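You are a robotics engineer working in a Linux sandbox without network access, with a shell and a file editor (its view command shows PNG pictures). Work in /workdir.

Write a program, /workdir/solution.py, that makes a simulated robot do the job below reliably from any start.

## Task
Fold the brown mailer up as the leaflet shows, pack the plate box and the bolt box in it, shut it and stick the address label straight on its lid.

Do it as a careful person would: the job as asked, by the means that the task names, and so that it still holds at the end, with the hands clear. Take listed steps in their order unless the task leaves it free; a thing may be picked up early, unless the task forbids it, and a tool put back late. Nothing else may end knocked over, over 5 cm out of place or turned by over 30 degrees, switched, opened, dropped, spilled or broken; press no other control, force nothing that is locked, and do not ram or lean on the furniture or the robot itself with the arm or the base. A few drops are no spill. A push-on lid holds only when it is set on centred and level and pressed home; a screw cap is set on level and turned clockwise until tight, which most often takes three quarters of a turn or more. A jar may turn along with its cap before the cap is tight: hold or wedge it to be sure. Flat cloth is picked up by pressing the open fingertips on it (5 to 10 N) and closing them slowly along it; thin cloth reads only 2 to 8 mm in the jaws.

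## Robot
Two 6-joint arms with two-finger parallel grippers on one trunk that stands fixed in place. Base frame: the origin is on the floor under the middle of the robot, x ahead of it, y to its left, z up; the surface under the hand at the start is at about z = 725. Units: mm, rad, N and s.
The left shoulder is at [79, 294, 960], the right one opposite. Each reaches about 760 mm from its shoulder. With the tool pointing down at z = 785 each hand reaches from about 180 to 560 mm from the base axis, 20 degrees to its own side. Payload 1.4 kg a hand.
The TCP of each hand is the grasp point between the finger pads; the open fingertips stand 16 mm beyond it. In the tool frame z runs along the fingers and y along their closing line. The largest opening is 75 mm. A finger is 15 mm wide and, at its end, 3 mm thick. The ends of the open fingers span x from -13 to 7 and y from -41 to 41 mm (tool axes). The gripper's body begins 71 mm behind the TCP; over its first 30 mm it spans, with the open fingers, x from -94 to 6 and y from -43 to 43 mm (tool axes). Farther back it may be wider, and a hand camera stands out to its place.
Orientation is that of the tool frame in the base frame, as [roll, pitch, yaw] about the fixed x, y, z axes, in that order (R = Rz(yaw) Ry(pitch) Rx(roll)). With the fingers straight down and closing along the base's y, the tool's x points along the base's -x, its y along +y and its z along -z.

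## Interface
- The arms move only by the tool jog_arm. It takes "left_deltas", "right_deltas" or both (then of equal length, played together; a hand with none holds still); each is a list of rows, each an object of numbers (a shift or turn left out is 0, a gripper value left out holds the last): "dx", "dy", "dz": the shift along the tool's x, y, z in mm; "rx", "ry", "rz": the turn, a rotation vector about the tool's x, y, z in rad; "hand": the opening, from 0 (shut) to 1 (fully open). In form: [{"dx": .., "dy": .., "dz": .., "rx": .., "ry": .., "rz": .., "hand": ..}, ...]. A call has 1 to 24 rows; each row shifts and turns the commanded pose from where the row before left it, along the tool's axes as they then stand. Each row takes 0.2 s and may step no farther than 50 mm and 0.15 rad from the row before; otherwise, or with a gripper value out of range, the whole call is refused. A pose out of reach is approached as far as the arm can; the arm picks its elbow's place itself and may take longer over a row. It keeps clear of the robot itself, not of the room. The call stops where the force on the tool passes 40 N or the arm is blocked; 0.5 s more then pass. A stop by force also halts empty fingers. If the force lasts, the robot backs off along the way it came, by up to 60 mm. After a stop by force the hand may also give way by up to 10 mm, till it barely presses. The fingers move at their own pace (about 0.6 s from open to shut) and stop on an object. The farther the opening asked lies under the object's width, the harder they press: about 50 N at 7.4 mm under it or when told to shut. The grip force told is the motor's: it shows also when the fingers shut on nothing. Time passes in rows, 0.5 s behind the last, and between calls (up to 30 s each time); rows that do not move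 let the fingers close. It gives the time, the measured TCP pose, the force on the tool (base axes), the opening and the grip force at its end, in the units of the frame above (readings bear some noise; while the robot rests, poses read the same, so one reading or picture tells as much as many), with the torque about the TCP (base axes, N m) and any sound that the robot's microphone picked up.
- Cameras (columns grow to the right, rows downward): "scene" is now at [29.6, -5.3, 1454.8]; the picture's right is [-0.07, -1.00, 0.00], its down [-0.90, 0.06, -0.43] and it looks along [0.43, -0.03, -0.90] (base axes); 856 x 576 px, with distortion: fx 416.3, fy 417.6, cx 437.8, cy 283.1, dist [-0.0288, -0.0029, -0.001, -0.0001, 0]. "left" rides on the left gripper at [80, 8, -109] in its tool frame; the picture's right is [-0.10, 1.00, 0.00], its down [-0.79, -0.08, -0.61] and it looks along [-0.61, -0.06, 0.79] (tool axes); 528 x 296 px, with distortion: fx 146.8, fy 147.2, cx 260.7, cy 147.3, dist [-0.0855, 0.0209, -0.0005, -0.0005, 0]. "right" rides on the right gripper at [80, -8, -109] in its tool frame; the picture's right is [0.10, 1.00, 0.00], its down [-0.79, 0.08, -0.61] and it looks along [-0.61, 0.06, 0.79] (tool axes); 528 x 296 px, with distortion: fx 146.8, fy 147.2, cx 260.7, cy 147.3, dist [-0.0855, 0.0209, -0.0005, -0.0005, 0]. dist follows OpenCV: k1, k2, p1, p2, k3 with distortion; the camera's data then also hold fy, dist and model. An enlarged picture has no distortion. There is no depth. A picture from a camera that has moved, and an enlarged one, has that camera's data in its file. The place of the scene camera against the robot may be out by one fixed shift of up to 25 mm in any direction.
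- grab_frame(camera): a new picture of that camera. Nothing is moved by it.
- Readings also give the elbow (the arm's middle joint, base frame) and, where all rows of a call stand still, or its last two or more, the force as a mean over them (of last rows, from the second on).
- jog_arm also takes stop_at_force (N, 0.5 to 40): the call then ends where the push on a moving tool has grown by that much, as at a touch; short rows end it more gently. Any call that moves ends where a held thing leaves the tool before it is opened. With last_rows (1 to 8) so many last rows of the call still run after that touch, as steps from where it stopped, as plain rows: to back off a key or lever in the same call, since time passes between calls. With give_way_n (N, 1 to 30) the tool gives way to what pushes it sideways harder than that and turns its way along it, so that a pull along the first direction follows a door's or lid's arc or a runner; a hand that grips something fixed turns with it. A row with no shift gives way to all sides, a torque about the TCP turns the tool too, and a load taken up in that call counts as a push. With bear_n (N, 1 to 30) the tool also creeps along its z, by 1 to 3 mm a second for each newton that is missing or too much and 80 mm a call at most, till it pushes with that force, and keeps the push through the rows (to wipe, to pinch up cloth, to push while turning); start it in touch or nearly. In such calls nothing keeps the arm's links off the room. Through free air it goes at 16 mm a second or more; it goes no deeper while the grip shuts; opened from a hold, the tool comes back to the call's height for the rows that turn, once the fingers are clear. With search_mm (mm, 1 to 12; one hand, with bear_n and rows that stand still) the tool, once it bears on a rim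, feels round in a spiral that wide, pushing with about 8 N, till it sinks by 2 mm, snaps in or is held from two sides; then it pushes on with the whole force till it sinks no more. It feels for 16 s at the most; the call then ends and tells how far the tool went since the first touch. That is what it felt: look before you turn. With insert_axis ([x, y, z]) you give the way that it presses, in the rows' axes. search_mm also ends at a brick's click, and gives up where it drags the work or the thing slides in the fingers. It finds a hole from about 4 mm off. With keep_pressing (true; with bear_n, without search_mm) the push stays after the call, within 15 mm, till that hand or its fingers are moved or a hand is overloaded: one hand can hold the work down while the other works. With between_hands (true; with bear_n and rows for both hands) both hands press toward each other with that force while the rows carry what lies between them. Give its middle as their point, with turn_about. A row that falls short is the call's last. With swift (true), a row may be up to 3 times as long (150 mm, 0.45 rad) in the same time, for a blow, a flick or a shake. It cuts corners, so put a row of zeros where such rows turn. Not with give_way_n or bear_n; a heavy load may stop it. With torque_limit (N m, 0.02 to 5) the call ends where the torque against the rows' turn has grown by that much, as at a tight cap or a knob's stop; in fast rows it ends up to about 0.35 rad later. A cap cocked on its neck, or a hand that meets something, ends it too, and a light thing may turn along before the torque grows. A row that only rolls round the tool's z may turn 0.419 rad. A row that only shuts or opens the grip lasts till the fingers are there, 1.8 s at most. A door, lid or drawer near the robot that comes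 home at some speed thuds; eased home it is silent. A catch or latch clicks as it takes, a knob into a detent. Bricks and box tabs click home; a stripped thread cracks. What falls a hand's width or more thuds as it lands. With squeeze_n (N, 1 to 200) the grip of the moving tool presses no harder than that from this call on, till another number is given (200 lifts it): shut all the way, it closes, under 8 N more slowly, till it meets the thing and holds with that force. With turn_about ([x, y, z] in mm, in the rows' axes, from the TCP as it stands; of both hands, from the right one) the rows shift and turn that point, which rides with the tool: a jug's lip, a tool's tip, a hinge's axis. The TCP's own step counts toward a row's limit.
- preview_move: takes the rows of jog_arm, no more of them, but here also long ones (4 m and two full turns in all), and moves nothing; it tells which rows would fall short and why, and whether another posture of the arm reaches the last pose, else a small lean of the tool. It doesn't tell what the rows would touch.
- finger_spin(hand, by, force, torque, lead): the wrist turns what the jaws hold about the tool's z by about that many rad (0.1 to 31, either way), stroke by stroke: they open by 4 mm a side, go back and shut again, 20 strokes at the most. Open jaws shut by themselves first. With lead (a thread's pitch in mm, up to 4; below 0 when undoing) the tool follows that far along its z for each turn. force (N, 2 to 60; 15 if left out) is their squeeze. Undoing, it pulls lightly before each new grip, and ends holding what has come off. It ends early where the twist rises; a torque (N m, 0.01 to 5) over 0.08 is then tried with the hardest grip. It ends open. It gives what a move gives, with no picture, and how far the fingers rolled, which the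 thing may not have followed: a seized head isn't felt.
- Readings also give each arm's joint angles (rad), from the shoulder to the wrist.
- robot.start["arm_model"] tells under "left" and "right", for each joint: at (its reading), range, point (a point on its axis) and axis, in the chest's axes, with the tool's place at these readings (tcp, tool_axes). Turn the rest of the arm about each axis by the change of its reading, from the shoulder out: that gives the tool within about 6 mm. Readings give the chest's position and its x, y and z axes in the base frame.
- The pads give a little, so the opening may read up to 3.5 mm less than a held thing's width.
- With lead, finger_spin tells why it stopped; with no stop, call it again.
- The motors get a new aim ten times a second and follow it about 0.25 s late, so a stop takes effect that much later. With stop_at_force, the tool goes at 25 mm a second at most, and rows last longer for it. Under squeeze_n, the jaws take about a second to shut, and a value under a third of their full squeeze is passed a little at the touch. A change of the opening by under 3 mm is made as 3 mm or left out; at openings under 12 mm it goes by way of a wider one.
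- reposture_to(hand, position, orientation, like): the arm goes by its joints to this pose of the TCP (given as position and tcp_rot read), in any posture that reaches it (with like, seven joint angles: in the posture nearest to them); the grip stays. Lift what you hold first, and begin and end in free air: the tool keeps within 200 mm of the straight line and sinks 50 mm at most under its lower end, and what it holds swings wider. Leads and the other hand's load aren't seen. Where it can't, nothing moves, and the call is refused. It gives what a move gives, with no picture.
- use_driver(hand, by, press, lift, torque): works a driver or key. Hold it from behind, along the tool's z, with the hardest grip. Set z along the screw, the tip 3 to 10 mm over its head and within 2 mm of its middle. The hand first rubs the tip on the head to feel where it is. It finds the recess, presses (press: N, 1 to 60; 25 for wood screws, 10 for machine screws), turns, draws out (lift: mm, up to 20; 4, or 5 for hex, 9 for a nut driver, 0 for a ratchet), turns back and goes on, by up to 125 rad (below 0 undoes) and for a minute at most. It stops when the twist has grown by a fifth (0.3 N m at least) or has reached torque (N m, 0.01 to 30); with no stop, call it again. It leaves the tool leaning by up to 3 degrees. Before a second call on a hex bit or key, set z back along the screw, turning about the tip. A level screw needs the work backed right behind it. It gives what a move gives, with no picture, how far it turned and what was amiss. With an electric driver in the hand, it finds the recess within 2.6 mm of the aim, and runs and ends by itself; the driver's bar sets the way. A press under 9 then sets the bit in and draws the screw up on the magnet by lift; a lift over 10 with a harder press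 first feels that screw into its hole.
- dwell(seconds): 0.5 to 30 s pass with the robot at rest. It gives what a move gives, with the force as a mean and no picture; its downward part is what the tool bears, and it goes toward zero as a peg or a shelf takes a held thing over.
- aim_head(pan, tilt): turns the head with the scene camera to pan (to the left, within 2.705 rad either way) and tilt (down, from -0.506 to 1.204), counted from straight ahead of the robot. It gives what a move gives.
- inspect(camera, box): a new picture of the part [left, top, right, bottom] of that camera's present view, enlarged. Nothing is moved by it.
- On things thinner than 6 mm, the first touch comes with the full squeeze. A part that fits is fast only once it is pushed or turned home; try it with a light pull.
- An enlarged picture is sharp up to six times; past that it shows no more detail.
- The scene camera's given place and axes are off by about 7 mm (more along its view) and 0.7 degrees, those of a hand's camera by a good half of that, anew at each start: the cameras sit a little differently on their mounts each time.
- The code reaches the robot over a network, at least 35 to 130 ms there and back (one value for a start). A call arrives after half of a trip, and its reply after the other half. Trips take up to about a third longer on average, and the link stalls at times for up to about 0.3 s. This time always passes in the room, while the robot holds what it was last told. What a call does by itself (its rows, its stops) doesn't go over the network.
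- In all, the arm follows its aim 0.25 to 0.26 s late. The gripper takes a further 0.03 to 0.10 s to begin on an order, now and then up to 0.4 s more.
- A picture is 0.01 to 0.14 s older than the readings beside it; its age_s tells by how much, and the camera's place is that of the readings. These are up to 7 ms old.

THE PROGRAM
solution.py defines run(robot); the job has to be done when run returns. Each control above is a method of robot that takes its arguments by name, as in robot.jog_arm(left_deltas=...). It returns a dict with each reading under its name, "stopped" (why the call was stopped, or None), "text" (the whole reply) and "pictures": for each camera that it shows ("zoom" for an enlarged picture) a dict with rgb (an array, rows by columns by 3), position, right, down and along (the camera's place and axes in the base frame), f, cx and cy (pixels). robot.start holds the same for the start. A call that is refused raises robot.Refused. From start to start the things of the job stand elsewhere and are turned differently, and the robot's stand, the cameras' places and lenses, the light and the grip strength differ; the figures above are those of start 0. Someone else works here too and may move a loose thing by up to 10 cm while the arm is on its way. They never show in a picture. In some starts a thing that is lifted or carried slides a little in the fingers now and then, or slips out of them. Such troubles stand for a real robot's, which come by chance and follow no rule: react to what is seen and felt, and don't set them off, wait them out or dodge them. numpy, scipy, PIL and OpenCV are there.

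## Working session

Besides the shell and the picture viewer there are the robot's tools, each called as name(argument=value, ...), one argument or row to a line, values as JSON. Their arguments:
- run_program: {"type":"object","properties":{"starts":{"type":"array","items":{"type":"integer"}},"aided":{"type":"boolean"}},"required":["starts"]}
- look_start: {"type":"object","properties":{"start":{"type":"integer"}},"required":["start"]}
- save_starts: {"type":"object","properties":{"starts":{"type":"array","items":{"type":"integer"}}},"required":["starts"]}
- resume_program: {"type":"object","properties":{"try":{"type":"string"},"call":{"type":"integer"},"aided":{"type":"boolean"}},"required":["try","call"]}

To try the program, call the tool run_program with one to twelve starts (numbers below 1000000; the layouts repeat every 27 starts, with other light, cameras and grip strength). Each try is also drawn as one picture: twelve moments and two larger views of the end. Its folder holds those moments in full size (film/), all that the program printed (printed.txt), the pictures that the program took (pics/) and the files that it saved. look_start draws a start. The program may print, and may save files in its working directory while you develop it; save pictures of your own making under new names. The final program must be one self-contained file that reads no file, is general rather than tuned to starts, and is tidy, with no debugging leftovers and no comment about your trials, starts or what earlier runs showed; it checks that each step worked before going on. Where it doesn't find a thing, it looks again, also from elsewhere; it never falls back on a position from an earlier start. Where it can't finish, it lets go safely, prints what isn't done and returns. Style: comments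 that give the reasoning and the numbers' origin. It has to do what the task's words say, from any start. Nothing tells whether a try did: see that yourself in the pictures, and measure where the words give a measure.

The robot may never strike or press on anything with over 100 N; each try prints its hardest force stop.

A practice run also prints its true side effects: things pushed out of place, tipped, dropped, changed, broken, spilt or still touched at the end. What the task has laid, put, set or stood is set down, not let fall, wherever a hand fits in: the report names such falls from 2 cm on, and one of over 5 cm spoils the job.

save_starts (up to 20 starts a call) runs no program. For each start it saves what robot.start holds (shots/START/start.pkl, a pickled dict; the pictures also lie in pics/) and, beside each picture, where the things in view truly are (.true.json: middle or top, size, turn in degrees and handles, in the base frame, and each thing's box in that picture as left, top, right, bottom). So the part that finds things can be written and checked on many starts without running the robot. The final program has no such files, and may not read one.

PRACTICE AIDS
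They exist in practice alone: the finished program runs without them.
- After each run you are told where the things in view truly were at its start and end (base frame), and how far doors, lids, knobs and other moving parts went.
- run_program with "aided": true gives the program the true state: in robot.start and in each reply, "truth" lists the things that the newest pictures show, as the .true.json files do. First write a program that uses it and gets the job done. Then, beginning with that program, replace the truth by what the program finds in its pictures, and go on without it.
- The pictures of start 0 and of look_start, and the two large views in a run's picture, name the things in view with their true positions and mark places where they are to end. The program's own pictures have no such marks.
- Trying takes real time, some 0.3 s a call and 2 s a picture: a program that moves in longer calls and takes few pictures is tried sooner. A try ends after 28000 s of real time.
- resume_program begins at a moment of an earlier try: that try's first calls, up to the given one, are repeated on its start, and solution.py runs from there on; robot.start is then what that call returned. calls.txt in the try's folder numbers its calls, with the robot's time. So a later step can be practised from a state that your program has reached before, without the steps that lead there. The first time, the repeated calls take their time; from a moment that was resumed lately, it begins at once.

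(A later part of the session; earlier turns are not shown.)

```bash
cd /workdir && cat src/n_fold.py src/p_shut.py
```

```text
    def pry(self, hand, hinge, length, side, rolls, lean=35):
        """Raises a flat flap: one fingertip stands just inside its crease, the other squeezes its cut
        edge, and the hand rolls about the first. The first hold on the edge is only as deep as the card is
        thick; once the flap stays up a little, the finger takes it again from lower down."""
        rig, R, wide = self.rig, hinge.astride(90 - 2.3, side, lean), min(length + 14, OPEN)
        inner = lambda opening: fingertip(R, -hinge.flat, opening)
        stand = Aim(hinge.at(0, -9, -CARD / 2), R, wide, at=inner(wide))
        self.travel(hand, stand.moved(25 * UP).placed(self.mailer))
        self.play(hand, [stand.moved(6 * UP)], step=8)
        miss = (stand.point - self.mailer.local(rig.tip(hand, stand.at))) * (1 - UP)
        both = Aim(stand.tcp + R @ inner(0) + miss, R, wide, at=inner(0))
        self.play(hand, [both.moved(3 * UP), both, both.moved(0, force=-10 * UP)], step=8)
        push, axis = -23 * UP, self.mailer.R @ np.cross(hinge.flat, hinge.raised)
        for _ in range(2):
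            rig.go({hand: rig.here(hand, inner(0.6 * wide)).moved(0, force=push)}, step=8)
        rig.go({hand: [rig.aims[hand].moved(0, 0, push)] * 3}, squeeze_n=14)
        pivot = rig.here(hand, inner(rig.opening(hand)))

        def rolled(angle, opening, width, share=1.0):
            # The squeeze draws the inner fingertip towards the crease, where it would catch: pull against that.
            force = share * push - 4 * min(angle / 25, 1) * self.mailer.R @ hinge.flat
            return Aim(pivot.point, turn(axis * np.radians(angle)) @ pivot.R, opening, force, inner(width))
        for k, roll in enumerate(rolls):
            if k:
                rig.go({hand: [rolled(1, 0, length + 8)] * 3}, squeeze_n=14)
            width = rig.opening(hand)
            rig.go({hand: [rolled(a, 0, width) for a in np.linspace(k, roll, 8)]}, swing=0.06)
            self.trace("rolled", hand)
            rig.go({hand: [rolled(roll, wide, wide)] * 3}, squeeze_n=200)
            rig.go({hand: [rolled(a, wide, wide, 1 if k + 1 < len(rolls) else 0.4) for a in np.linspace(roll, 1, 4)]}, swing=0.1)
        last = rig.aims[hand]
        rig.go({hand: [last.moved(0), last.moved(45 * UP)]}, step=12)
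        self.trace("off", hand)

    def track(self, hand, aims, stride=2, **options):
        """Plays pushes a few at a time, each time making up for how far the soft arm has fallen short.
        That is done along the push only: friction ties the finger to the card in the other ways."""
        bias = 0.0
        for k in range(0, len(aims), stride):
            part = aims[k:k + stride]
            self.play(hand, [a.moved(bias * unit(a.force), force=a.force) for a in part], **options)
            miss = part[-1].point - self.mailer.local(self.rig.tip(hand, part[-1].at))
            bias = np.clip(bias + 0.7 * miss @ unit(part[-1].force) * (not self.dry), -20, 20)
            self.trace(f"miss {miss} bias {bias:.0f}", hand)

    def start_side(self, hand):
        self.pry(hand, crease(f"{hand} inner", {}), 61, vec(0, 1, 0), (26, 44), 28)
        self.angles.update({f"{hand} top": 10, f"{hand} inner": 10})

    def fold_front(self, hand, over=166):
        s = SIDE[hand]
        side, start, hinge = vec(-s, 0, 0), crease("front", {}, x=s * 45), crease("front", {}, x=s * 70)

        def finger(point, attack, force=None):
            R = hinge.astride(attack, side, 38)
            return Aim(point, R, 40, force, fingertip(R, hinge.flat, 40))
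        prying = [Aim(start.at(0, -8), R, OPEN, at=fingertip(R, -start.flat)) for R in (start.astride(88 + a, side, 35) for a in (0, 15, 30, 46))]
        entry = [finger(hinge.at(0, r, -z), 60) for r, z in ((76, 50), (76, 36), (72, 8), (52, 8))]
        arc = [finger(hinge.at(a, np.interp(a, (20, 60), (52, 45)), np.interp(a, (20, 60), (12, 2.5))), np.interp(a, (50, 130), (60, 90)),
                      np.interp(a, (25, 50, 135, 160), (2, 6, 6, 18)) * hinge.normal(a)) for a in np.linspace(32, over, 18)]
        self.hold(OTHER[hand], self.holder(OTHER[hand], (-100, 100, 0, 58), lambda x, y: abs(x + s * 30) + 2 * y, prying + entry + arc[::2], [{"front": a} for a in (90, 120, over)]))
        self.pry(hand, start, 62, side, (26, 44))
        self.play(hand, entry, step=10)
        self.track(hand, arc[:14], step=10)
        self.play(hand, arc[14:], step=8)
        self.rig.wait(8)
        self.trace("over", hand)
        self.play(hand, [a.moved(0) for a in arc[:5:-1]] + [arc[6].moved(vec(0, -10, 50))], step=15)
        self.angles.update({"front": 95, "left front ear": -40, "right front ear": -40})
        self.let_go(OTHER[hand])

    def fold_back(self, hand, over=142):
        s = SIDE[hand]
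        self.pry(hand, crease(f"{hand} wing", {}, y=198), 54.5, vec(0, 1, 0), (26, 44))
        self.angles[f"{hand} wing"] = 20

        def grip(angle, force=0.0, opening=0, radius=22, under=None):
            lean, bend = np.interp(angle, (0, 20, 85, 125), (14, 10, -22, -27)), np.interp(angle, (70, 142), (24, -10))
            wall, wing = crease("back", {}), crease(f"{hand} wing", {"back": angle}, y=192)
            R = wing.astride(bend, wall.along(angle), lean)
            point = wing.at(bend, radius, 2) if under is None else wing.at(0, radius, -under)
            return Aim(point, R, opening, force * wall.normal(angle), fingertip(R, -wing.normal(bend), opening))
        entry = [grip(0, 0, 50, 76, 30), grip(0, 0, 50, 68, 4), grip(0, 0, 50, 24, 4)]
        arc = lambda a, b, c: [grip(t, np.interp(t, (a, b), (0.3, 2.6))) for t in np.linspace(a, c, int((c - a) / 8) + 1)]
        first, second = arc(3, 20, 84), arc(46, 84, over)
        self.travel(hand, entry[0].placed(self.mailer))
        self.hold(OTHER[hand], self.holder(OTHER[hand], BASE, lambda x, y: abs(x) - 2 * y, first[::2], [{**self.angles, "back": a} for a in (70, 86)]))
        self.play(hand, entry, step=10)
        self.trace("entered", hand)
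        self.play(hand, [grip(0, 0, w, 24, 5) for w in (40, 30, 20, 10, 7)], step=10)
        self.play(hand, [grip(0, 0, 0, 24, 6)] * 3, squeeze_n=12)
        self.trace("pinched", hand)
        self.track(hand, first, step=12)
        self.play(hand, [grip(a) for a in (74, 64, 54, 44)], step=20)
        self.let_go(OTHER[hand], 70)
        self.angles["back"] = 44
        flap = (110, 168, -58, 58) if s < 0 else (-168, -110, -58, 58)
        self.hold(OTHER[hand], self.holder(OTHER[hand], flap, lambda x, y: abs(x), second[::2], [{**self.angles, "back": a} for a in (90, 110, 125, over)]))
        self.trace("swapped", hand)
        self.track(hand, second, step=12)
        self.rig.wait(8)
        self.play(hand, [grip(a) for a in np.linspace(over, 82, 7)], step=20)
        self.play(hand, [grip(82).moved(0, 30)] * 2, squeeze_n=200)
        self.trace("open", hand)
        last = grip(82)
        self.play(hand, [last.moved(-60 * last.R[:, 2], 30)], step=15)
        self.angles["back"] = 81
        self.let_go(OTHER[hand])

    def pusher(self, hand, stations):
        """Aims for a shut fingertip at each station (point, push, the card's shape there; mailer frame).
        Of all chains of attitudes, it takes the one that keeps best clear of card, things and joint limits."""
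        rig, R = self.rig, self.mailer.R @ ATTITUDES
        other, links, total = rig.balls(OTHER[hand]), [], None
        for k, (point, push, shape) in enumerate(stations):
            tree = cKDTree(np.vstack([self.mailer(card_points(shape)), *self.things.values()]))
            # Neither edge of the triangular finger may pass through the card.
            edges = np.vstack([R @ edge for edge in (vec(0, 0, -1), unit(vec(-1, 0, -1)))])
            crossed = Card(self.mailer, shape).cast(self.mailer(point), edges).min(1).reshape(2, -1).min(0) < 100
            cost = np.where(crossed, np.inf, 0.0)
            # The first station must also be open to a hand that comes in along its fingers.
            for back in (0,) if k else (0, 25, 55):
                tcp = self.mailer(point) - np.einsum("nij,nj->ni", R, leading(ATTITUDES, push)) - back * R[..., 2]
                margin = rig.margin(hand, tcp, R)
                cost += np.where(margin > 0.08, (40 * np.maximum(0.35 - margin, 0)) ** 2, np.inf)
                good = np.isfinite(cost)
                centres, radii = balls = arm_balls(rig.arms[hand], tcp[good], R[good], 0)
                free = np.minimum(tree.query(centres, distance_upper_bound=70)[0], centres[..., 2] - self.table) - radii
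                # The farther a part is from the fingertip, the less sure its place.
                need = np.minimum(0.35 * (np.linalg.norm(centres - self.mailer(point), axis=-1) - 10), 25)
                cost[good] += (np.maximum(need - free, 0) ** 2 * 8 / (np.maximum(need, 0) + 3)).max(1) + np.maximum(45 - gap(balls, other), 0) ** 2
            if k:
                ways = total + SWING_COST
                links.append(ways.argmin(1))
                cost += ways.min(1)
            total = cost
        chain = [total.argmin()]
        for link in links[::-1]:
            chain.insert(0, link[chain[0]])
        self.note(f"pusher cost {total.min():.0f}", *[f"{np.degrees(np.arctan2(*R[1::-1, 2])):.0f}/{np.degrees(np.arccos(-R[2, 2])):.0f}/{np.degrees(np.arctan2(*R[1::-1, 0])):.0f}" for R in ATTITUDES[chain]])
        return [Aim(point, R, 0, push, leading(R, push)) for (point, push, _), R in zip(stations, ATTITUDES[chain])]

    def push_flap(self, hand, name, over, rest, spot, force, seconds=5):
        """Pushes the standing flap `name` to the angle `over` by a finger on `spot` (panel, x, y), keeps it
        there till the crease has set, and backs out. It should spring back to `rest`."""
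        start = self.angles.get(name, 0)
        way = np.sign(over - start)

        def station(angle, behind, force):
            shape = {**self.angles, name: angle}
            point, normal = outside(shape, *spot, behind if way > 0 else -behind - CARD)
            return point, way * force * normal, shape
        angles = np.linspace(start + 5 * way, over, int(abs(over - start) / 14) + 2)
        first, *arc = self.pusher(hand, [station(start, 18, 1e-3)] + [station(a, 0, force) for a in angles])
        clear = first.moved(-55 * first.R[:, 2])
        self.travel(hand, clear.placed(self.mailer))
        self.play(hand, [first], step=15)
        self.track(hand, arc, 3, step=12)
        self.rig.wait(seconds)
        self.play(hand, [a.moved(0) for a in arc[::-1]] + [first, clear], step=25)
        self.angles[name] = rest
        self.trace("done", hand)

    def hold_flap(self, hand):
        flap = (110, 168, -58, 58) if SIDE[hand] > 0 else (-168, -110, -58, 58)
        self.hold(hand, self.holder(hand, flap, lambda x, y: abs(x)), 20)

    def fold_ear(self, hand, wall):
        name = f"{hand} {wall} ear"
        self.push_flap(hand, name, 158, 90, (name, SIDE[hand] * 149, 86 if wall == "back" else -86), 1.0)

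    def right_wall(self, hand, wall):
        spot = (f"{hand} wing", SIDE[hand] * 128, 195) if wall == "back" else ("front", SIDE[hand] * 70, -108)
        self.push_flap(hand, wall, 96, 79, spot, 1.0 if wall == "back" else 3.0, 1)

    def roll_side(self, hand):
        rig, side, root = self.rig, vec(0, 1, 0), crease(f"{hand} outer", {}, y=29)

        def shape(up, over):
            top = np.interp(over, (0, 40, 125, 180), (0, 10, 10, 60))
            return {**self.angles, f"{hand} outer": up, f"{hand} top": top, f"{hand} inner": over - top}

        def finger(point, attack, opening, force=None, lean=30):
            R = root.astride(attack, side, lean)
            return Aim(point, R, opening, force, fingertip(R, root.normal(attack), opening))

        def on_wall(up, over, radius, behind=1.0):
            return outside(shape(up, over), f"{hand} inner", SIDE[hand] * (177.4 + radius), 29, behind)

        def pushing(up, over, attack, force, opening, radius=50, behind=1.0, lean=30):
            point, normal = on_wall(up, over, radius, behind)
            return finger(point, attack, opening, force * normal, lean)

        def closing(over):
            """The outer fingertip on the outer wall, with the inner one where it bends the inner wall to `over`."""
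            attack, point = np.interp(over, (90, 135, 160), (66, 84, 90)), on_wall(88, over, np.interp(over, (85, 140), (51, 43)))[0]
            opening = ((root.at(88, 42, CARD / 2) - point) @ root.flat) / sin(attack) - 1
            inner = finger(point, attack, opening, lean=48)
            at = fingertip(inner.R, root.flat, opening)
            return Aim(inner.tcp + inner.R @ at, inner.R, opening, np.interp(over, (110, 170), (-4, 0)) * UP, at)
        entry = [finger(root.at(0, r, -z), 48, 0) for r, z in ((150, 40), (141, 6), (120, 6))]
        lift = [pushing(up, np.interp(up, (0, 25), (24, 40)), 50, 1.8, np.interp(up, (35, 75), (0, OPEN)), 51, np.interp(up, (0, 35), (12, 1)))
                for up in np.linspace(4, 84, 12)]
        bend = [pushing(87, over, attack, 3, OPEN, lean=lean) for over, attack, lean in ((46, 52, 33), (58, 57, 38), (70, 62, 43), (82, 66, 48))]
        close = [closing(over) for over in (88, 100, 110, 120, 130, 142, 155, 168)]
        shut = Aim(root.at(90, 17, -3.2), close[-1].R, 0, at=close[-1].at * (1, 0, 1))
        rolled = [Aim(shut.tcp + shut.R @ PALM, root.astride(90 + roll, side, 48), 20, -24 * UP, PALM) for roll in (0, 22)]
        self.travel(hand, entry[0].placed(self.mailer))
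        if not self.holding:
            self.hold(OTHER[hand], self.holder(OTHER[hand], BASE, lambda x, y: abs(x + 50 * SIDE[hand]) + abs(y), (lift + bend + close)[::2] + rolled, [shape(90, 90)]), 22)
        self.look(place=(6, 2))
        self.play(hand, entry, step=10)
        self.track(hand, lift, 4, step=12)
        self.track(hand, bend, step=10)
        for shift in (0, 3, -3, 6, -6):
            bias = np.zeros(3)
            for aim in close[:5]:
                for _ in range(3):
                    self.play(hand, [aim.moved(bias + shift * root.flat, force=aim.force)], step=6)
                    at = fingertip(aim.R, root.flat, rig.opening(hand))
                    miss = aim.point + shift * root.flat - self.mailer.local(rig.tip(hand, at))
                    bias = np.clip(bias + 0.8 * miss * (1, 0, 0.6) * (not self.dry), (-15, 0, -5), (15, 0, 8))
                    self.trace(f"miss {miss} bias {bias}", hand)
                    if abs(miss[0]) < 1.6 and miss[2] > -4:
                        break
                if miss[2] < -8:
                    break
            else:
                break
        self.play(hand, [a.moved(bias * (1, 0, 0) + shift * root.flat, force=a.force) for a in close[5:]], step=6)
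        self.trace("closing", hand)
        self.play(hand, [shut.moved(0, 13, -8 * UP)] * 2)
        self.trace(f"shut palm {self.mailer.local(self.rig.tip(hand, PALM))}", hand)

    def latch_side(self, hand):
        rig, root = self.rig, crease(f"{hand} outer", {}, y=29)
        R, axis, clicks = self.mailer.R @ root.astride(90, vec(0, 1, 0), 48), self.mailer.R @ np.cross(root.flat, UP), rig.clicks
        point = rig.tip(hand, PALM)

        def press(roll, force, squeeze, opening=0):
            rig.go({hand: [Aim(point, turn(axis * np.radians(roll)) @ R, opening, -force * UP, PALM)] * 3}, step=8, swing=0.04, squeeze_n=squeeze)
            self.trace(f"roll {roll} f {force} q {squeeze} palm {self.mailer.local(rig.tip(hand, PALM))} is {np.degrees(self.mailer.R.T @ rotvec(rig.pose(hand)[1] @ R.T))}", hand)
        press(7, 3, 9)
        for force in (14, 20, 24):
            point = rig.tip(hand, PALM)
            press(7, force, 9)
        for roll, squeeze in ((7, 16), (11, 16), (15, 16), (19, 16), (23, 16), (7, 6), (7, 25), (15, 25), (23, 25)):
            if rig.clicks > clicks:
                break
            press(roll, 24, squeeze)
        press(3, 24, 200, 22)
        self.angles.update({f"{hand} outer": 90, f"{hand} top": 82, f"{hand} inner": 97})
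        self.release(OTHER[hand])
        press(3, 16, 200, 4)
        press(8, 16, 200, 4)
        self.holding = hand

    def drag(self, goal):
        """Moves the box to the frame `goal` by the side wall that a hand holds."""
        rig, hand, start = self.rig, self.holding, self.mailer
        held = rig.aims[hand]
        here = rig.here(hand, held.at)
        grip = Aim(start.local(here.point), start.R.T @ here.R, held.opening, -3 * UP, held.at)
        rig.go({hand: [grip.placed(frame) for frame in start.towards(goal)]}, step=15, swing=0.06)
        rig.go({hand: rig.aims[hand].moved(0, force=held.force)}, step=8)
        self.mailer = goal

    def release(self, hand):
        aim = self.rig.aims[hand]
        if np.array_equal(aim.at, PALM):
            R = self.mailer.R @ crease(f"{hand} outer", {}).astride(90, vec(0, 1, 0), 48)
            self.rig.go({hand: [Aim(aim.point, R, 30, force * UP, PALM) for force in [aim.force[2]] * 3 + [0]]}, step=8)
        elif aim.opening == 0:
            self.rig.go({hand: [aim.moved(0)] + [aim.moved(0, 24)] * 2}, step=8)
        self.let_go(hand, 80)
        self.travel(hand, self.home(hand))

    # ------------------------------------------------------------ shutting

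    def hold_front(self, hand):
        """Pinches the front wall and presses it down. The hand leans far outwards, clear of lid and wings."""
        hinge = crease("front", {}, x=45 * SIDE[hand])
        grip = Aim(hinge.at(90, 36), hinge.astride(90, vec(-SIDE[hand], 0, 0), 42), 24)
        self.travel(hand, grip.moved(55 * UP).placed(self.mailer))
        self.play(hand, [grip], step=12)
        self.play(hand, [grip.moved(0, 0)] * 4, squeeze_n=30)
        self.rig.go({hand: self.rig.here(hand).moved(0, 0, -14 * UP)}, step=8, squeeze_n=200)
        self.holding = hand

    def fold_wing(self, hand, over=146):
        """Pinches the wing and turns it about its crease; a push would fold the lid as well."""
        name = f"{hand} wing"
        hinge, first = crease(name, self.angles, y=205), self.angles.get(name, 0.0)

        def grip(angle, opening=0, back=0):
            R = hinge.astride(angle, -UP, 45) @ yawed(180)
            return Aim(hinge.at(angle, 35) - back * R[:, 2], R, opening)
        self.travel(hand, grip(first, 40, 55).placed(self.mailer))
        mend = self.rig.settle(hand, grip(first, 40).placed(self.mailer))
        self.rig.go({hand: [mend(grip(first).placed(self.mailer))] * 3}, squeeze_n=200)
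        self.trace("pinched", hand)
        self.rig.go({hand: [mend(grip(a).placed(self.mailer)) for a in np.linspace(first, over, 20)]}, swing=0.14)
        self.rig.wait(5)
        self.trace("over", hand)
        self.play(hand, [grip(a) for a in np.linspace(over, 88, 8)] + [grip(88, 36)] * 2 + [grip(88, 36, 55)], swing=0.14)
        self.angles[name] = 86
        self.trace("done", hand)

    def bend_tuck(self, hand, over=122, back=-45):
        """The tuck's crease is as stiff as the lid's, so a push would fold the lid instead.
        The hand pinches the tuck and turns it, while it leans on the lid the other way."""
        side, start = vec(-SIDE[hand], 0, 0), self.angles.get("lid", 0.0)

        def grip(lid, tuck, force=0.0, opening=0, radius=24):
            shape = {**self.angles, "lid": lid, "tuck": tuck}
            hinge = crease("tuck", shape, x=10 * SIDE[hand])
            aim = Aim(hinge.at(tuck, radius), hinge.astride(tuck, side, 40), opening)
            # Equal and opposite moments at both creases are one force through the lid's middle.
            middle = hinge.at(0, -59)
            return Aim(middle, aim.R, opening, -force * hinge.raised, (middle - aim.tcp) @ aim.R)
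        first = self.angles.get("tuck", 0.0)
        arc = [grip(np.interp(a, (first, over), (start, back)), a, np.interp(a, (first, first + 40), (0, 5))) for a in np.linspace(first, over, 14)]
        forward = [grip(lid, over + back - lid, force) for lid, force in zip(np.linspace(back, 6, 6), (4, 2, 0, -1, -2, -2))]
        self.travel(hand, grip(start, first, 0, 50, 78).placed(self.mailer))
        self.play(hand, [grip(start, first, 0, 50)], step=15)
        self.play(hand, [arc[0]] * 3, squeeze_n=200)
        self.play(hand, arc, step=30, swing=0.09)
        self.rig.wait(7)
        self.trace("over", hand)
        self.play(hand, forward, step=20)
        self.rig.wait(3)
        self.trace("forward", hand)
        self.play(hand, [grip(-2, 70)] + [grip(-2, 70, 0, 50)] * 3 + [grip(-2, 70, 0, 50, 78)], step=15)
        self.angles.update({"lid": -2, "tuck": 68})
        self.trace("bent", hand)

    def shut_lid(self, hand, bent=135, roll=25):
        """One fingertip bends the tuck under, the other comes behind the lid, and the palm bears on the fold.
        So held, the lid is carried down till the tuck is behind the front wall. Then the hand rolls onto
        the finger on the lid, which lets the tuck out, and presses."""
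        side, start, first = vec(-SIDE[hand], 0, 0), self.angles["lid"], self.angles["tuck"]
        fold = lambda lid, x: crease("tuck", {**self.angles, "lid": lid}, x=x * SIDE[hand])

        def bending(lid, tuck, gap, force, behind=CARD / 2):
            hinge, aslant = fold(lid, -15), np.interp(tuck, (first, bent - 15), (5, roll))
            point, R = hinge.at(tuck, 36, behind), hinge.astride(-aslant, side, 45)
            opening = ((point - hinge.point) @ hinge.raised + CARD / 2 + gap) / cos(aslant) - 2
            return Aim(point, R, opening, force * unit(hinge.at(0, -118) - point), fingertip(R, hinge.raised, opening))

        def carrying(lid, force=None):
            # Bearing down on the fold shuts the lid and keeps the box from sliding.
            hinge = fold(lid, 50)
            R, down = hinge.astride(-roll, side, 45), np.interp(lid, (20, 60), (8, 3.5))
            force = -down * UP - max(2.8 - down * sin(lid), 0) / cos(lid) * vec(0, 1, 0)
            return Aim(hinge.at(0, 2), R, 32, force, PALM + 10 * np.sign(R[:, 1] @ hinge.raised) * vec(0, 1, 0))

        def pressing(lid, aslant, opening, force=5.5):
            hinge = fold(lid, -15)
            R = hinge.astride(-aslant, side, 45)
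            return Aim(hinge.at(0, -58, CARD / 2), R, opening, -force * UP, fingertip(R, -hinge.normal(-aslant), opening))
        arc = [bending(np.interp(a, (first, bent), (start, 8)), a, np.interp(a, (105, bent), (20, 0)), np.interp(a, (first, first + 25), (1, 5)))
               for a in np.linspace(first, bent, 9)]
        self.travel(hand, bending(start, first, 20, 0, 30).placed(self.mailer))
        self.play(hand, arc + [carrying(8).moved(0)], step=10)
        self.angles.update({"lid": 10, "tuck": 150})
        self.trace(f"bent {self.mailer.local(self.rig.tip(hand, PALM))}", hand)
        self.release(self.holding)
        self.trace("alone", hand)
        self.track(hand, [carrying(lid) for lid in np.linspace(10, 72, 15)], 3, step=12)
        self.play(hand, [pressing(72, r, w) for r, w in ((34, 41), (47, 52), (60, 64), (72, 74))], swing=0.08)
        self.trace("rolled", hand)
        self.track(hand, [pressing(lid, lid, 74) for lid in (76, 81, 86, 90)], step=8)
        for force in (8, 14):
            self.play(hand, [pressing(90, 90, 74, force)] * 2)
            self.trace(f"pressed {self.mailer.local(self.rig.tip(hand, self.rig.aims[hand].at))}", hand)
        self.rig.wait(5)
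        self.angles.update({"lid": 90, "tuck": 90})
        self.let_go(hand, 50)
        self.trace("shut", hand)

    def trace(self, tag, hand):
        pass
```

```bash
cd /workdir && cat src/e_things.py src/o_pack.py src/f_label.py src/q_label.py
```

```text
# ---------------------------------------------------------------- seeing the boxes and the label

# Length, width and height (mm), measured off rectified pictures.
SIZES = {"plate box": (125, 46, 20), "bolt box": (95, 50, 19), "label": (90, 75, 0)}
# The label lies on top of its feeder: the feeder's size, and how far its middle is behind the label's.
FEEDER, FEEDER_BEHIND = (120, 118, 75), 46


class Block:
    """A cuboid: its middle, its axes and its size along them."""

    def __init__(self, centre, R, size):
        self.centre, self.R, self.size = np.asarray(centre, float), R, np.asarray(size, float)

    def __call__(self, *p):
        return self.centre + np.asarray(p[0] if len(p) == 1 else p, float) @ self.R.T

    @property
    def yaw(self):
        return np.degrees(np.arctan2(self.R[1, 0], self.R[0, 0]))

    def points(self, pitch=10):
        grid = np.meshgrid(*[np.linspace(-a / 2, a / 2, int(a / pitch) + 2) for a in self.size])
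        return self(np.stack(grid, -1).reshape(-1, 3))

    def rim(self, view):
        """Points on the outline as the view shows it: places, pixels, outward normals, the edges' numbers."""
        eye, rows = (view.eye - self.centre) @ self.R, []
        for number, (a, signs) in enumerate(itertools.product(range(3), itertools.product((-1, 1), repeat=2))):
            middle = np.insert(signs, a, 0) * self.size / 2
            facing = np.delete(np.insert(signs, a, 0) * (eye - middle) > 0, a)
            if facing[0] != facing[1]:
                way = np.eye(3)[a]
                rows += [(*(middle + t * way), *way, number) for t in np.arange(3 - self.size[a] / 2, self.size[a] / 2 - 2, 3)]
        rows = np.array(rows)
        rows = rows[view.shows(self(rows[:, :3]))]
        points = self(rows[:, :3])
        pixels = view.project(points)
        normals = unit(view.project(points + rows[:, 3:6] @ self.R.T) - pixels + 1e-9)[:, ::-1] * (1, -1)
        normals *= np.sign(((pixels - view.project(self.centre)) * normals).sum(1, keepdims=True))
        return points, pixels, normals, rows[:, 6].astype(int)


def tint(view, name):
    """A picture in which the named thing is about 1 higher than table and card."""
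    r, g, b = np.moveaxis(view.rgb, -1, 0)
    if name == "label":
        return np.log(view.rgb.min(-1) + 20) / 0.5
    return (2 * g - r - b if name == "plate box" else b - r) / (r + g + b + 30) / 0.17


def fit_block(view, name, block, slack, reaches=(12, 8, 5, 3, 2, 2)):
    """Fits a block to the thing's outline. `slack` says how far it may shift (mm) along and turn (degrees)
    about its own axes, `reaches` how far edges are sought (mm). Returns the block, the share of the shown
    outline that was found, and the share of the whole outline that is."""
    # Blur makes a bright outline look wider; that is the seventh unknown, in pixels.
    image, prior, moved = tint(view, name), np.r_[slack, 0.7] + 1e-4, np.zeros(7)
    for reach in reaches:
        points, pixels, normals, _ = block.rim(view)
        if len(points) < 12:
            return block, 0.0, 0.0
        slope = view.gradient(points, normals)
        scale = np.linalg.norm(slope, axis=1)
        reach = int(max(reach * np.median(scale), 3))
        offset, height = peaks(-view.profiles(image, pixels, normals, reach) / 0.12, reach)
        noise = np.hypot(0.4, 0.5 * scale)
        rows = np.c_[slope @ block.R, np.radians(np.cross(points - block.centre, slope) @ block.R), 0 * scale + 1] / noise[:, None]
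        errors, step = (offset - moved[6]) / noise, np.zeros(7)
        for spread in np.linspace(reach / np.median(noise) / 2, 1.5, 5):
            weight = 0.25 * (height > 1) / (1 + ((errors - rows @ step) / spread) ** 2) ** 2
            step = np.linalg.solve((rows.T * weight) @ rows + np.diag(prior ** -2.0), (rows.T * weight) @ errors - moved / prior ** 2)
        moved += step
        block = Block(block(step[:3]), block.R @ turn(np.radians(step[3:6])), block.size)
    found = (height > 1) & (np.abs(errors) < 3)
    return block, found.mean(), found.sum() * 3 / (2 * block.size.sum())


def locate_thing(view, name, floor, size=None):
    """Searches the view for the named thing, lying level on the height `floor`. Gives None if it does not show."""
    size = vec(*(size or SIZES[name]))
    chart = Map(view, floor + size[2] * 0.6, 2.5)
    image = view.sample(tint(view, name), view.project(chart.points))
    if not chart.seen.any():
        return None
    level = np.median(image[chart.seen]) + (0.6 if name == "label" else 0.3)
    mask = cv2.morphologyEx(((image > level) & chart.seen).astype(np.uint8), cv2.MORPH_CLOSE, np.ones((3, 3)))
    best = 0.45, None
    for outline in cv2.findContours(mask, cv2.RETR_EXTERNAL, cv2.CHAIN_APPROX_NONE)[0]:
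        (column, row), sides, angle = cv2.minAreaRect(outline)
        if not 0.3 < np.prod(sides) * chart.cell ** 2 / np.prod(size[:2]) < 2.5:
            continue
        centre = vec(*(Map.LOW + chart.cell * vec(row, column)), floor + size[2] / 2)
        for spin in (0, 90, -12, 12):
            guess = Block(centre, yawed(spin - angle + 90 * (sides[0] > sides[1])), size)
            block, share, whole = fit_block(view, name, guess, (20, 20, 0, 0, 0, 20), (20, 14, 8, 5, 3, 2, 2))
            if name == "label":
                block = upright_label(view, block)
            if block is not None and share > 0.7 and whole > best[0]:
                best = whole, block
    return best[1]


def upright_label(view, block):
    """Turns the block so that its y runs from the barcode to the address; None if it has no barcode."""
    bands = block(np.array([[(x, y, 0) for x in range(-28, 29, 2) for y in ys] for ys in ((-22, -18, -14), (14, 18, 22), (-35, -34, -33))]))
    low, high, margin = view.sample(view.light, view.project(bands)).mean(1)
    # The barcode is half black, the band opposite to it nearly blank.
    if abs(high - low) < 0.15 or min(low, high) > margin - 0.15:
        return None
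    return Block(block.centre, block.R @ yawed(180 * (high < low)), block.size)

    # ------------------------------------------------------------ packing

    def remember(self, name, block):
        self.blocks[name], self.things[name] = block, block.points()
        if name == "label":
            self.things["feeder"] = Block(block(0, FEEDER_BEHIND, -FEEDER[2] / 2), block.R, FEEDER).points()

    def survey(self, names):
        """Finds the named things with the scene camera, moving the arms out of its way as need be."""
        missing = list(names)
        for aside in (None, 400, 150, 540):
            for hand in {"right" if name == "label" else "left" for name in missing if aside}:
                self.travel(hand, self.home(hand, aside))
            view = self.view("scene")
            for name in list(missing):
                floor = self.table + FEEDER[2] * (name == "label")
                block = locate_thing(view, name, floor)
                if block is not None:
                    block, share, _ = fit_block(self.view("scene", block.points()), name, block, (5, 5, 0, 0, 0, 3), (6, 4, 3, 2, 2))
                    self.note(f"survey {name} {block.centre} {block.yaw:.1f} share {share:.2f}")
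                    self.remember(name, block)
                    missing.remove(name)
            if not missing:
                break
        return missing

    def lowering(self, name, size):
        """The box's way into the mailer, as (middle, attitude) in the mailer's frame. The fingers are too
        thick to stand between a box and a wall, so the first box goes to the back wall tilted."""
        x, tilt, ys = {"plate box": (-22, 22, (0, 8, 16, 31, 31)), "bolt box": (15, 0, (-14, -22, -23, -18, -18))}[name]
        floor = CARD + size[1] / 2 * sin(tilt) + size[2] / 2 * cos(tilt)
        return [(vec(x, y, floor + up), turn(vec(np.radians(tilt), 0, 0))) for y, up in zip(ys, (80, 40, 20, 3, -1.5))]

    def choose_grip(self, hand, name):
        """The grip (an aim in the box's own axes) and the box's turn in the mailer that leave most room."""
        block, best = self.blocks[name], (-np.inf,)
        tree, way = self.obstacles(), self.lowering(name, block.size)
        for lean, end, along in itertools.product(range(-40, 41, 10), (0, 180), (-20, -10, 0, 10, 20)):
            R = yawed(end) @ axes(vec(sin(lean), 0, -cos(lean)), vec(1, 0, 0))
            grip = Aim((along, 0, 5 - block.size[2] / 2), R, block.size[1] + 22, at=fingertip(R, UP) * (1, 0, 1))
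            picks = [Aim(block(grip.point) + up * UP, block.R @ R, grip.opening, at=grip.at) for up in (0, 60)]
            room = min(self.clearance(hand, picks, tree, table=False).min(), 100 * self.reach(hand, picks))
            for flip in (0, 180):
                puts = [Aim(p + Q @ yawed(flip) @ grip.point, Q @ yawed(flip) @ R, block.size[1] + 4, at=grip.at) for p, Q in way]
                rooms = room, self.room(hand, puts, ("lid", "tuck", "left wing", "right wing")), 4 * self.room(hand, puts, PANELS) + 20
                score = sum(min(r, 25) + 4 * min(r - 10, 0) for r in rooms) - 0.2 * abs(along) - 0.15 * abs(lean)
                if score > best[0]:
                    best = score, grip, yawed(flip), rooms, (lean, end, along, flip)
        self.note("grip", best[4], np.array(best[3]))
        return best[1:3]

    def pack(self, hand, name):
        rig = self.rig
        for _ in range(4):
            del self.things[name]
            block, (grip, flip) = self.blocks[name], self.choose_grip(hand, name)
            self.things[name] = block.points()
            on = lambda block, up: Aim(block(grip.point) + up * UP, block.R @ grip.R, grip.opening, at=grip.at)
            self.travel(hand, on(block, 50))
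            mend = rig.settle(hand, on(block, 50))
            view = self.view(hand)
            seen, share, whole = fit_block(view, name, block, (8, 8, 0, 0, 0, 4))
            self.note(f"hover {(seen.centre - block.centre) * 10} {seen.yaw - block.yaw:.1f} share {share:.2f} {whole:.2f}")
            self.seen_block(view, seen)
            if share > 0.7:
                break
        del self.things[name]
        rig.go({hand: [mend(on(seen, 20)), mend(on(seen, 0))]}, step=10)
        rig.go({hand: [rig.aims[hand].moved(0, 0)] * 6}, squeeze_n=20)
        self.trace("gripped", hand)
        p, R = rig.pose(hand)
        held = Block((seen.centre - p) @ R * (1, 0, 1), grip.R.T, seen.size)
        rig.go({hand: rig.aims[hand].moved(45 * UP)}, step=10)
        self.trace("lifted", hand)

        def carrying(p, Q):
            return Aim(self.mailer(p), self.mailer.R @ Q @ flip @ held.R.T, 0, at=held.centre)
        way = self.lowering(name, held.size)
        rig.arms[hand].load = np.array([(*p, 5) for p in held.points(20)])
        self.travel(hand, carrying(*way[0]).moved(15 * UP))
        rig.arms[hand].load = np.zeros((0, 4))
        p, R = rig.pose(hand)
        view = self.view(hand)
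        seen, share, whole = fit_block(view, name, Block(p + R @ held.centre, R @ held.R, held.size), (8, 1, 3, 1, 5, 1))
        self.note(f"held {held.centre * 10} {(seen.centre - p) @ R * 10} {np.degrees(rotvec(held.R.T @ R.T @ seen.R))} share {share:.2f} {whole:.2f}")
        self.seen_block(view, seen)
        mend = rig.settle(hand, carrying(*way[1]))
        rig.go({hand: [mend(carrying(*pose)) for pose in way[2:]]}, step=5)
        self.trace(f"down {self.mailer.local(rig.tip(hand, held.centre))}", hand)
        rig.go({hand: [rig.aims[hand].moved(0, held.size[1] + 6)] * 3}, squeeze_n=200)
        self.trace("open", hand)
        last = rig.aims[hand]
        rig.go({hand: [last.moved(25 * last.R @ held.R[:, 2]), mend(carrying(*way[0])).moved(0, last.opening)]}, step=10)
        self.remember(name, Block(self.mailer(*way[-1][0][:2], CARD + held.size[2] / 2), self.mailer.R, held.size))
        self.trace("out", hand)

    def seen_block(self, view, block):
        pass


# ---------------------------------------------------------------- holding the label

# Where the leaflet shows the label's middle: on the shut lid, clear of the print by its hinge (mailer frame).
LABEL_SPOT = vec(4, -6, 64)
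# The label stands 25 mm over its feeder's edge, and the fingers take about half of that.
OVERHANG, BITE = 25, 13
# The fingers' slope as they lay the label down; at this the scene camera still sees its face.
SLOPE = 28


class LabelGrip:
    """A pinch on a corner of the label's overhang; from a corner it peels easily, from the middle it lifts
    the feeder. All aims are in the frame of the label lying flat."""

    def __init__(self, corner, lean, flip):
        self.corner, self.lean, self.flip = corner, lean, flip
        self.hinge = Hinge(vec(32 * corner, OVERHANG - SIZES["label"][1] / 2, 0), vec(0, -1, 0))

    def finger(self, point, angle, opening):
        """The tip of the finger on the glued side at `point`."""
        R = self.hinge.astride(angle, vec(-1, 0, 0), self.lean) @ yawed(self.flip)
        return Aim(point, R, opening, at=TIP - vec(0, np.sign(R[:, 1] @ self.hinge.normal(angle)) * opening / 2, 0))

    def pinching(self, angle, opening=0):
        return self.finger(self.hinge.at(angle, OVERHANG - BITE), angle, opening)

    def hooking(self, angle):
        """The lower finger meets the label's edge and carries it up round the feeder's edge, with the
        upper one opened just enough to pass over the feeder."""
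        hinge, opening = self.hinge, min((BITE * sin(angle) + 18) / cos(angle), OPEN)
        arc = [hinge.at(a, OVERHANG - 1) - BITE * hinge.along(angle) for a in np.linspace(0, angle, 5)]
        before = arc[0] - 8 * hinge.normal(angle)
        return [self.finger(point, angle, opening) for point in (before + 25 * hinge.along(angle), before, *arc)]

    def peeling(self, angle):
        return [self.pinching(angle).moved(vec(0, back, up)) for back, up in ((3, 8), (28, 45), (28, 75))]

    def held(self):
        """The label in the tool's frame: it stands out flat between the fingers."""
        aim = self.pinching(0)
        return Block(-aim.tcp @ aim.R, aim.R.T, SIZES["label"])

    def laying(self):
        """The far edge comes down first, then the label is rolled down towards the fingers."""
        span = SIZES["label"][1] - OVERHANG
        arc = [self.pinching(SLOPE).moved(span * vec(0, 1 - cos(a), sin(a))) for a in np.linspace(SLOPE, 0, 4)]
        return [arc[0].moved(15 * UP), *arc, arc[-1].moved(vec(0, -25, 0)), arc[-1].moved(vec(0, -45, 30))]

    # ------------------------------------------------------------ labelling

    def plan_label(self, hand):
        """The grip on the label and the place for the shut box that leave the hand most room at both."""
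        feeder, picks = Frame(self.blocks["label"].centre, self.blocks["label"].yaw), []
        tree = cKDTree(np.vstack([self.mailer(card_points(self.angles)), *[c for n, c in self.things.items() if n != "label"]]))
        for corner, lean, flip in itertools.product((1, -1), range(-45, 46, 15), (0, 180)):
            grip, options = LabelGrip(corner, lean, flip), []
            for angle in (68, 74):
                aims = [a.placed(feeder) for a in (*grip.hooking(angle), *grip.peeling(angle))]
                room = min(100 * self.reach(hand, aims), self.clearance(hand, aims, tree).min() + 16)
                options.append((min(room, 20) + 4 * min(room - 8, 0) - 0.1 * (angle - 68) - 0.1 * abs(lean - 20 * corner), angle))
            picks.append((*max(options), grip))
        things = cKDTree(np.vstack([c for n, c in self.things.items() if "box" not in n]))
        shell, best = card_points(self.angles, ("base", "lid")), (-np.inf,)
        for x, y, yaw in itertools.product((400, 430, 460), (-60, 0, 60, 120), (-90, -70, -50)):
            goal = Frame((x, y, self.table), yaw)
            space = min(things.query(frame(shell))[0].min() for frame in self.mailer.towards(goal)[1:])
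            price = 0.03 * np.linalg.norm(goal.origin - self.mailer.origin) + 0.05 * abs(wrap(yaw - self.mailer.yaw)) + max(30 - space, 0)
            for score, angle, grip in picks:
                if score + 20 - price > best[0]:
                    aims = [a.placed(Frame(goal(LABEL_SPOT), yaw)) for a in grip.laying()]
                    room = min(100 * self.reach(hand, aims), self.clearance(hand, aims, things).min())
                    view = View(self.scene, self.rig.balls(hand, aims[0], 0), self.scene_error)
                    hidden = 1 - view.shows(aims[0].tcp + grip.held().points() @ aims[0].R.T).mean()
                    best = max(best, (score + min(room, 20) + 4 * min(room - 8, 0) - price - 20 * hidden, grip, angle, goal), key=lambda b: b[0])
        self.note(f"label plan {best[0]:.0f} {best[1].corner} lean {best[1].lean} flip {best[1].flip} angle {best[2]} box {best[3].origin} {best[3].yaw}")
        return best[1:]

    def take_label(self, hand, grip, angle):
        rig, block = self.rig, self.blocks["label"]
        feeder = Frame(block.centre, block.yaw)
        hover, *hook = grip.hooking(angle)
        self.travel(hand, hover.placed(feeder))
        mend = rig.settle(hand, hover.placed(feeder))
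        view = self.view(hand)
        seen, share, whole = fit_block(view, "label", block, (8, 8, 2, 0, 0, 4))
        self.note(f"hover {(seen.centre - block.centre) * 10} {seen.yaw - block.yaw:.1f} share {share:.2f} {whole:.2f}")
        self.seen_block(view, seen)
        feeder = Frame(seen.centre, seen.yaw)
        rig.go({hand: [mend(a.placed(feeder)) for a in hook]}, step=5)
        self.trace("hooked", hand)
        rig.go({hand: [mend(grip.pinching(angle, w).placed(feeder)) for w in np.r_[np.linspace(hover.opening, 0, 8), 0, 0]]}, squeeze_n=200)
        self.trace("pinched", hand)
        rig.go({hand: [mend(a.placed(feeder)) for a in grip.peeling(angle)]}, step=4)
        self.trace("peeled", hand)
        del self.things["label"]

    def dab(self, hand, points, force):
        """Presses on each of the points (mailer frame) with a shut fingertip."""
        options = [[Aim(p, R, 0, at=fingertip(R, UP, -2)) for p in points] for R in ATTITUDES if R[2, 2] < -0.85]
        lid = ("lid",)
        aims = max(options, key=lambda aims: min(self.reach(hand, [a.moved(up * UP).placed(self.mailer) for a in aims for up in (0, 50)]), 0.3) - 0.3 * aims[0].R[2, 2])
        self.travel(hand, aims[0].moved(35 * UP).placed(self.mailer))
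        mend = self.rig.settle(hand, aims[0].moved(15 * UP).placed(self.mailer))
        for aim in aims:
            aim = mend(aim.placed(self.mailer))
            self.rig.go({hand: [aim.moved(12 * UP), aim] + [aim.moved(0, force=-force * UP)] * 4}, step=12)
            self.trace("dab", hand)
            self.rig.go({hand: [aim, aim.moved(12 * UP)]}, step=12)
        self.let_go(hand, 35)

    def lay_label(self, hand, grip):
        rig, spot = self.rig, Frame(self.mailer(LABEL_SPOT), self.mailer.yaw)
        hover, *lay = [a.placed(spot) for a in grip.laying()]
        held = grip.held()
        rig.arms[hand].load = np.array([(*p, 5) for p in held.points(20)])
        self.travel(hand, hover.moved(25 * UP))
        rig.arms[hand].load = np.zeros((0, 4))
        mend = rig.settle(hand, hover)
        p, R = rig.pose(hand)
        block = Block(p + R @ held.centre, R @ held.R, held.size)
        view = self.view("scene", block.points())
        seen, share, whole = fit_block(view, "label", block, (8, 8, 1, 2, 2, 8))
        self.note(f"held {(seen.centre - block.centre) @ block.R * 10} {np.degrees(rotvec(block.R.T @ seen.R)) * 10} share {share:.2f} {whole:.2f}")
        self.seen_block(view, seen)
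        # Slide and turn the hand in the label's plane till the label lies as planned.
        slip = Frame((seen.centre - block.centre) @ block.R * (1 - UP), np.degrees(rotvec(block.R.T @ seen.R))[2])
        undo = Frame(-slip.origin @ slip.R, -slip.yaw)
        aims = [mend(a.placed(undo).placed(spot)) for a in grip.laying() + [grip.pinching(SLOPE, 20)]]
        rig.go({hand: aims[0]})
        self.trace("hover", hand)
        rig.go({hand: aims[1:5]}, step=4)
        self.trace("laid", hand)
        rig.go({hand: [aims[-1]] * 3})
        self.trace("open", hand)
        rig.go({hand: [aims[-1].moved(a.point - aims[4].point) for a in aims[5:7]]}, step=5)
        self.trace("away", hand)
        self.travel(hand, self.home(hand))
```

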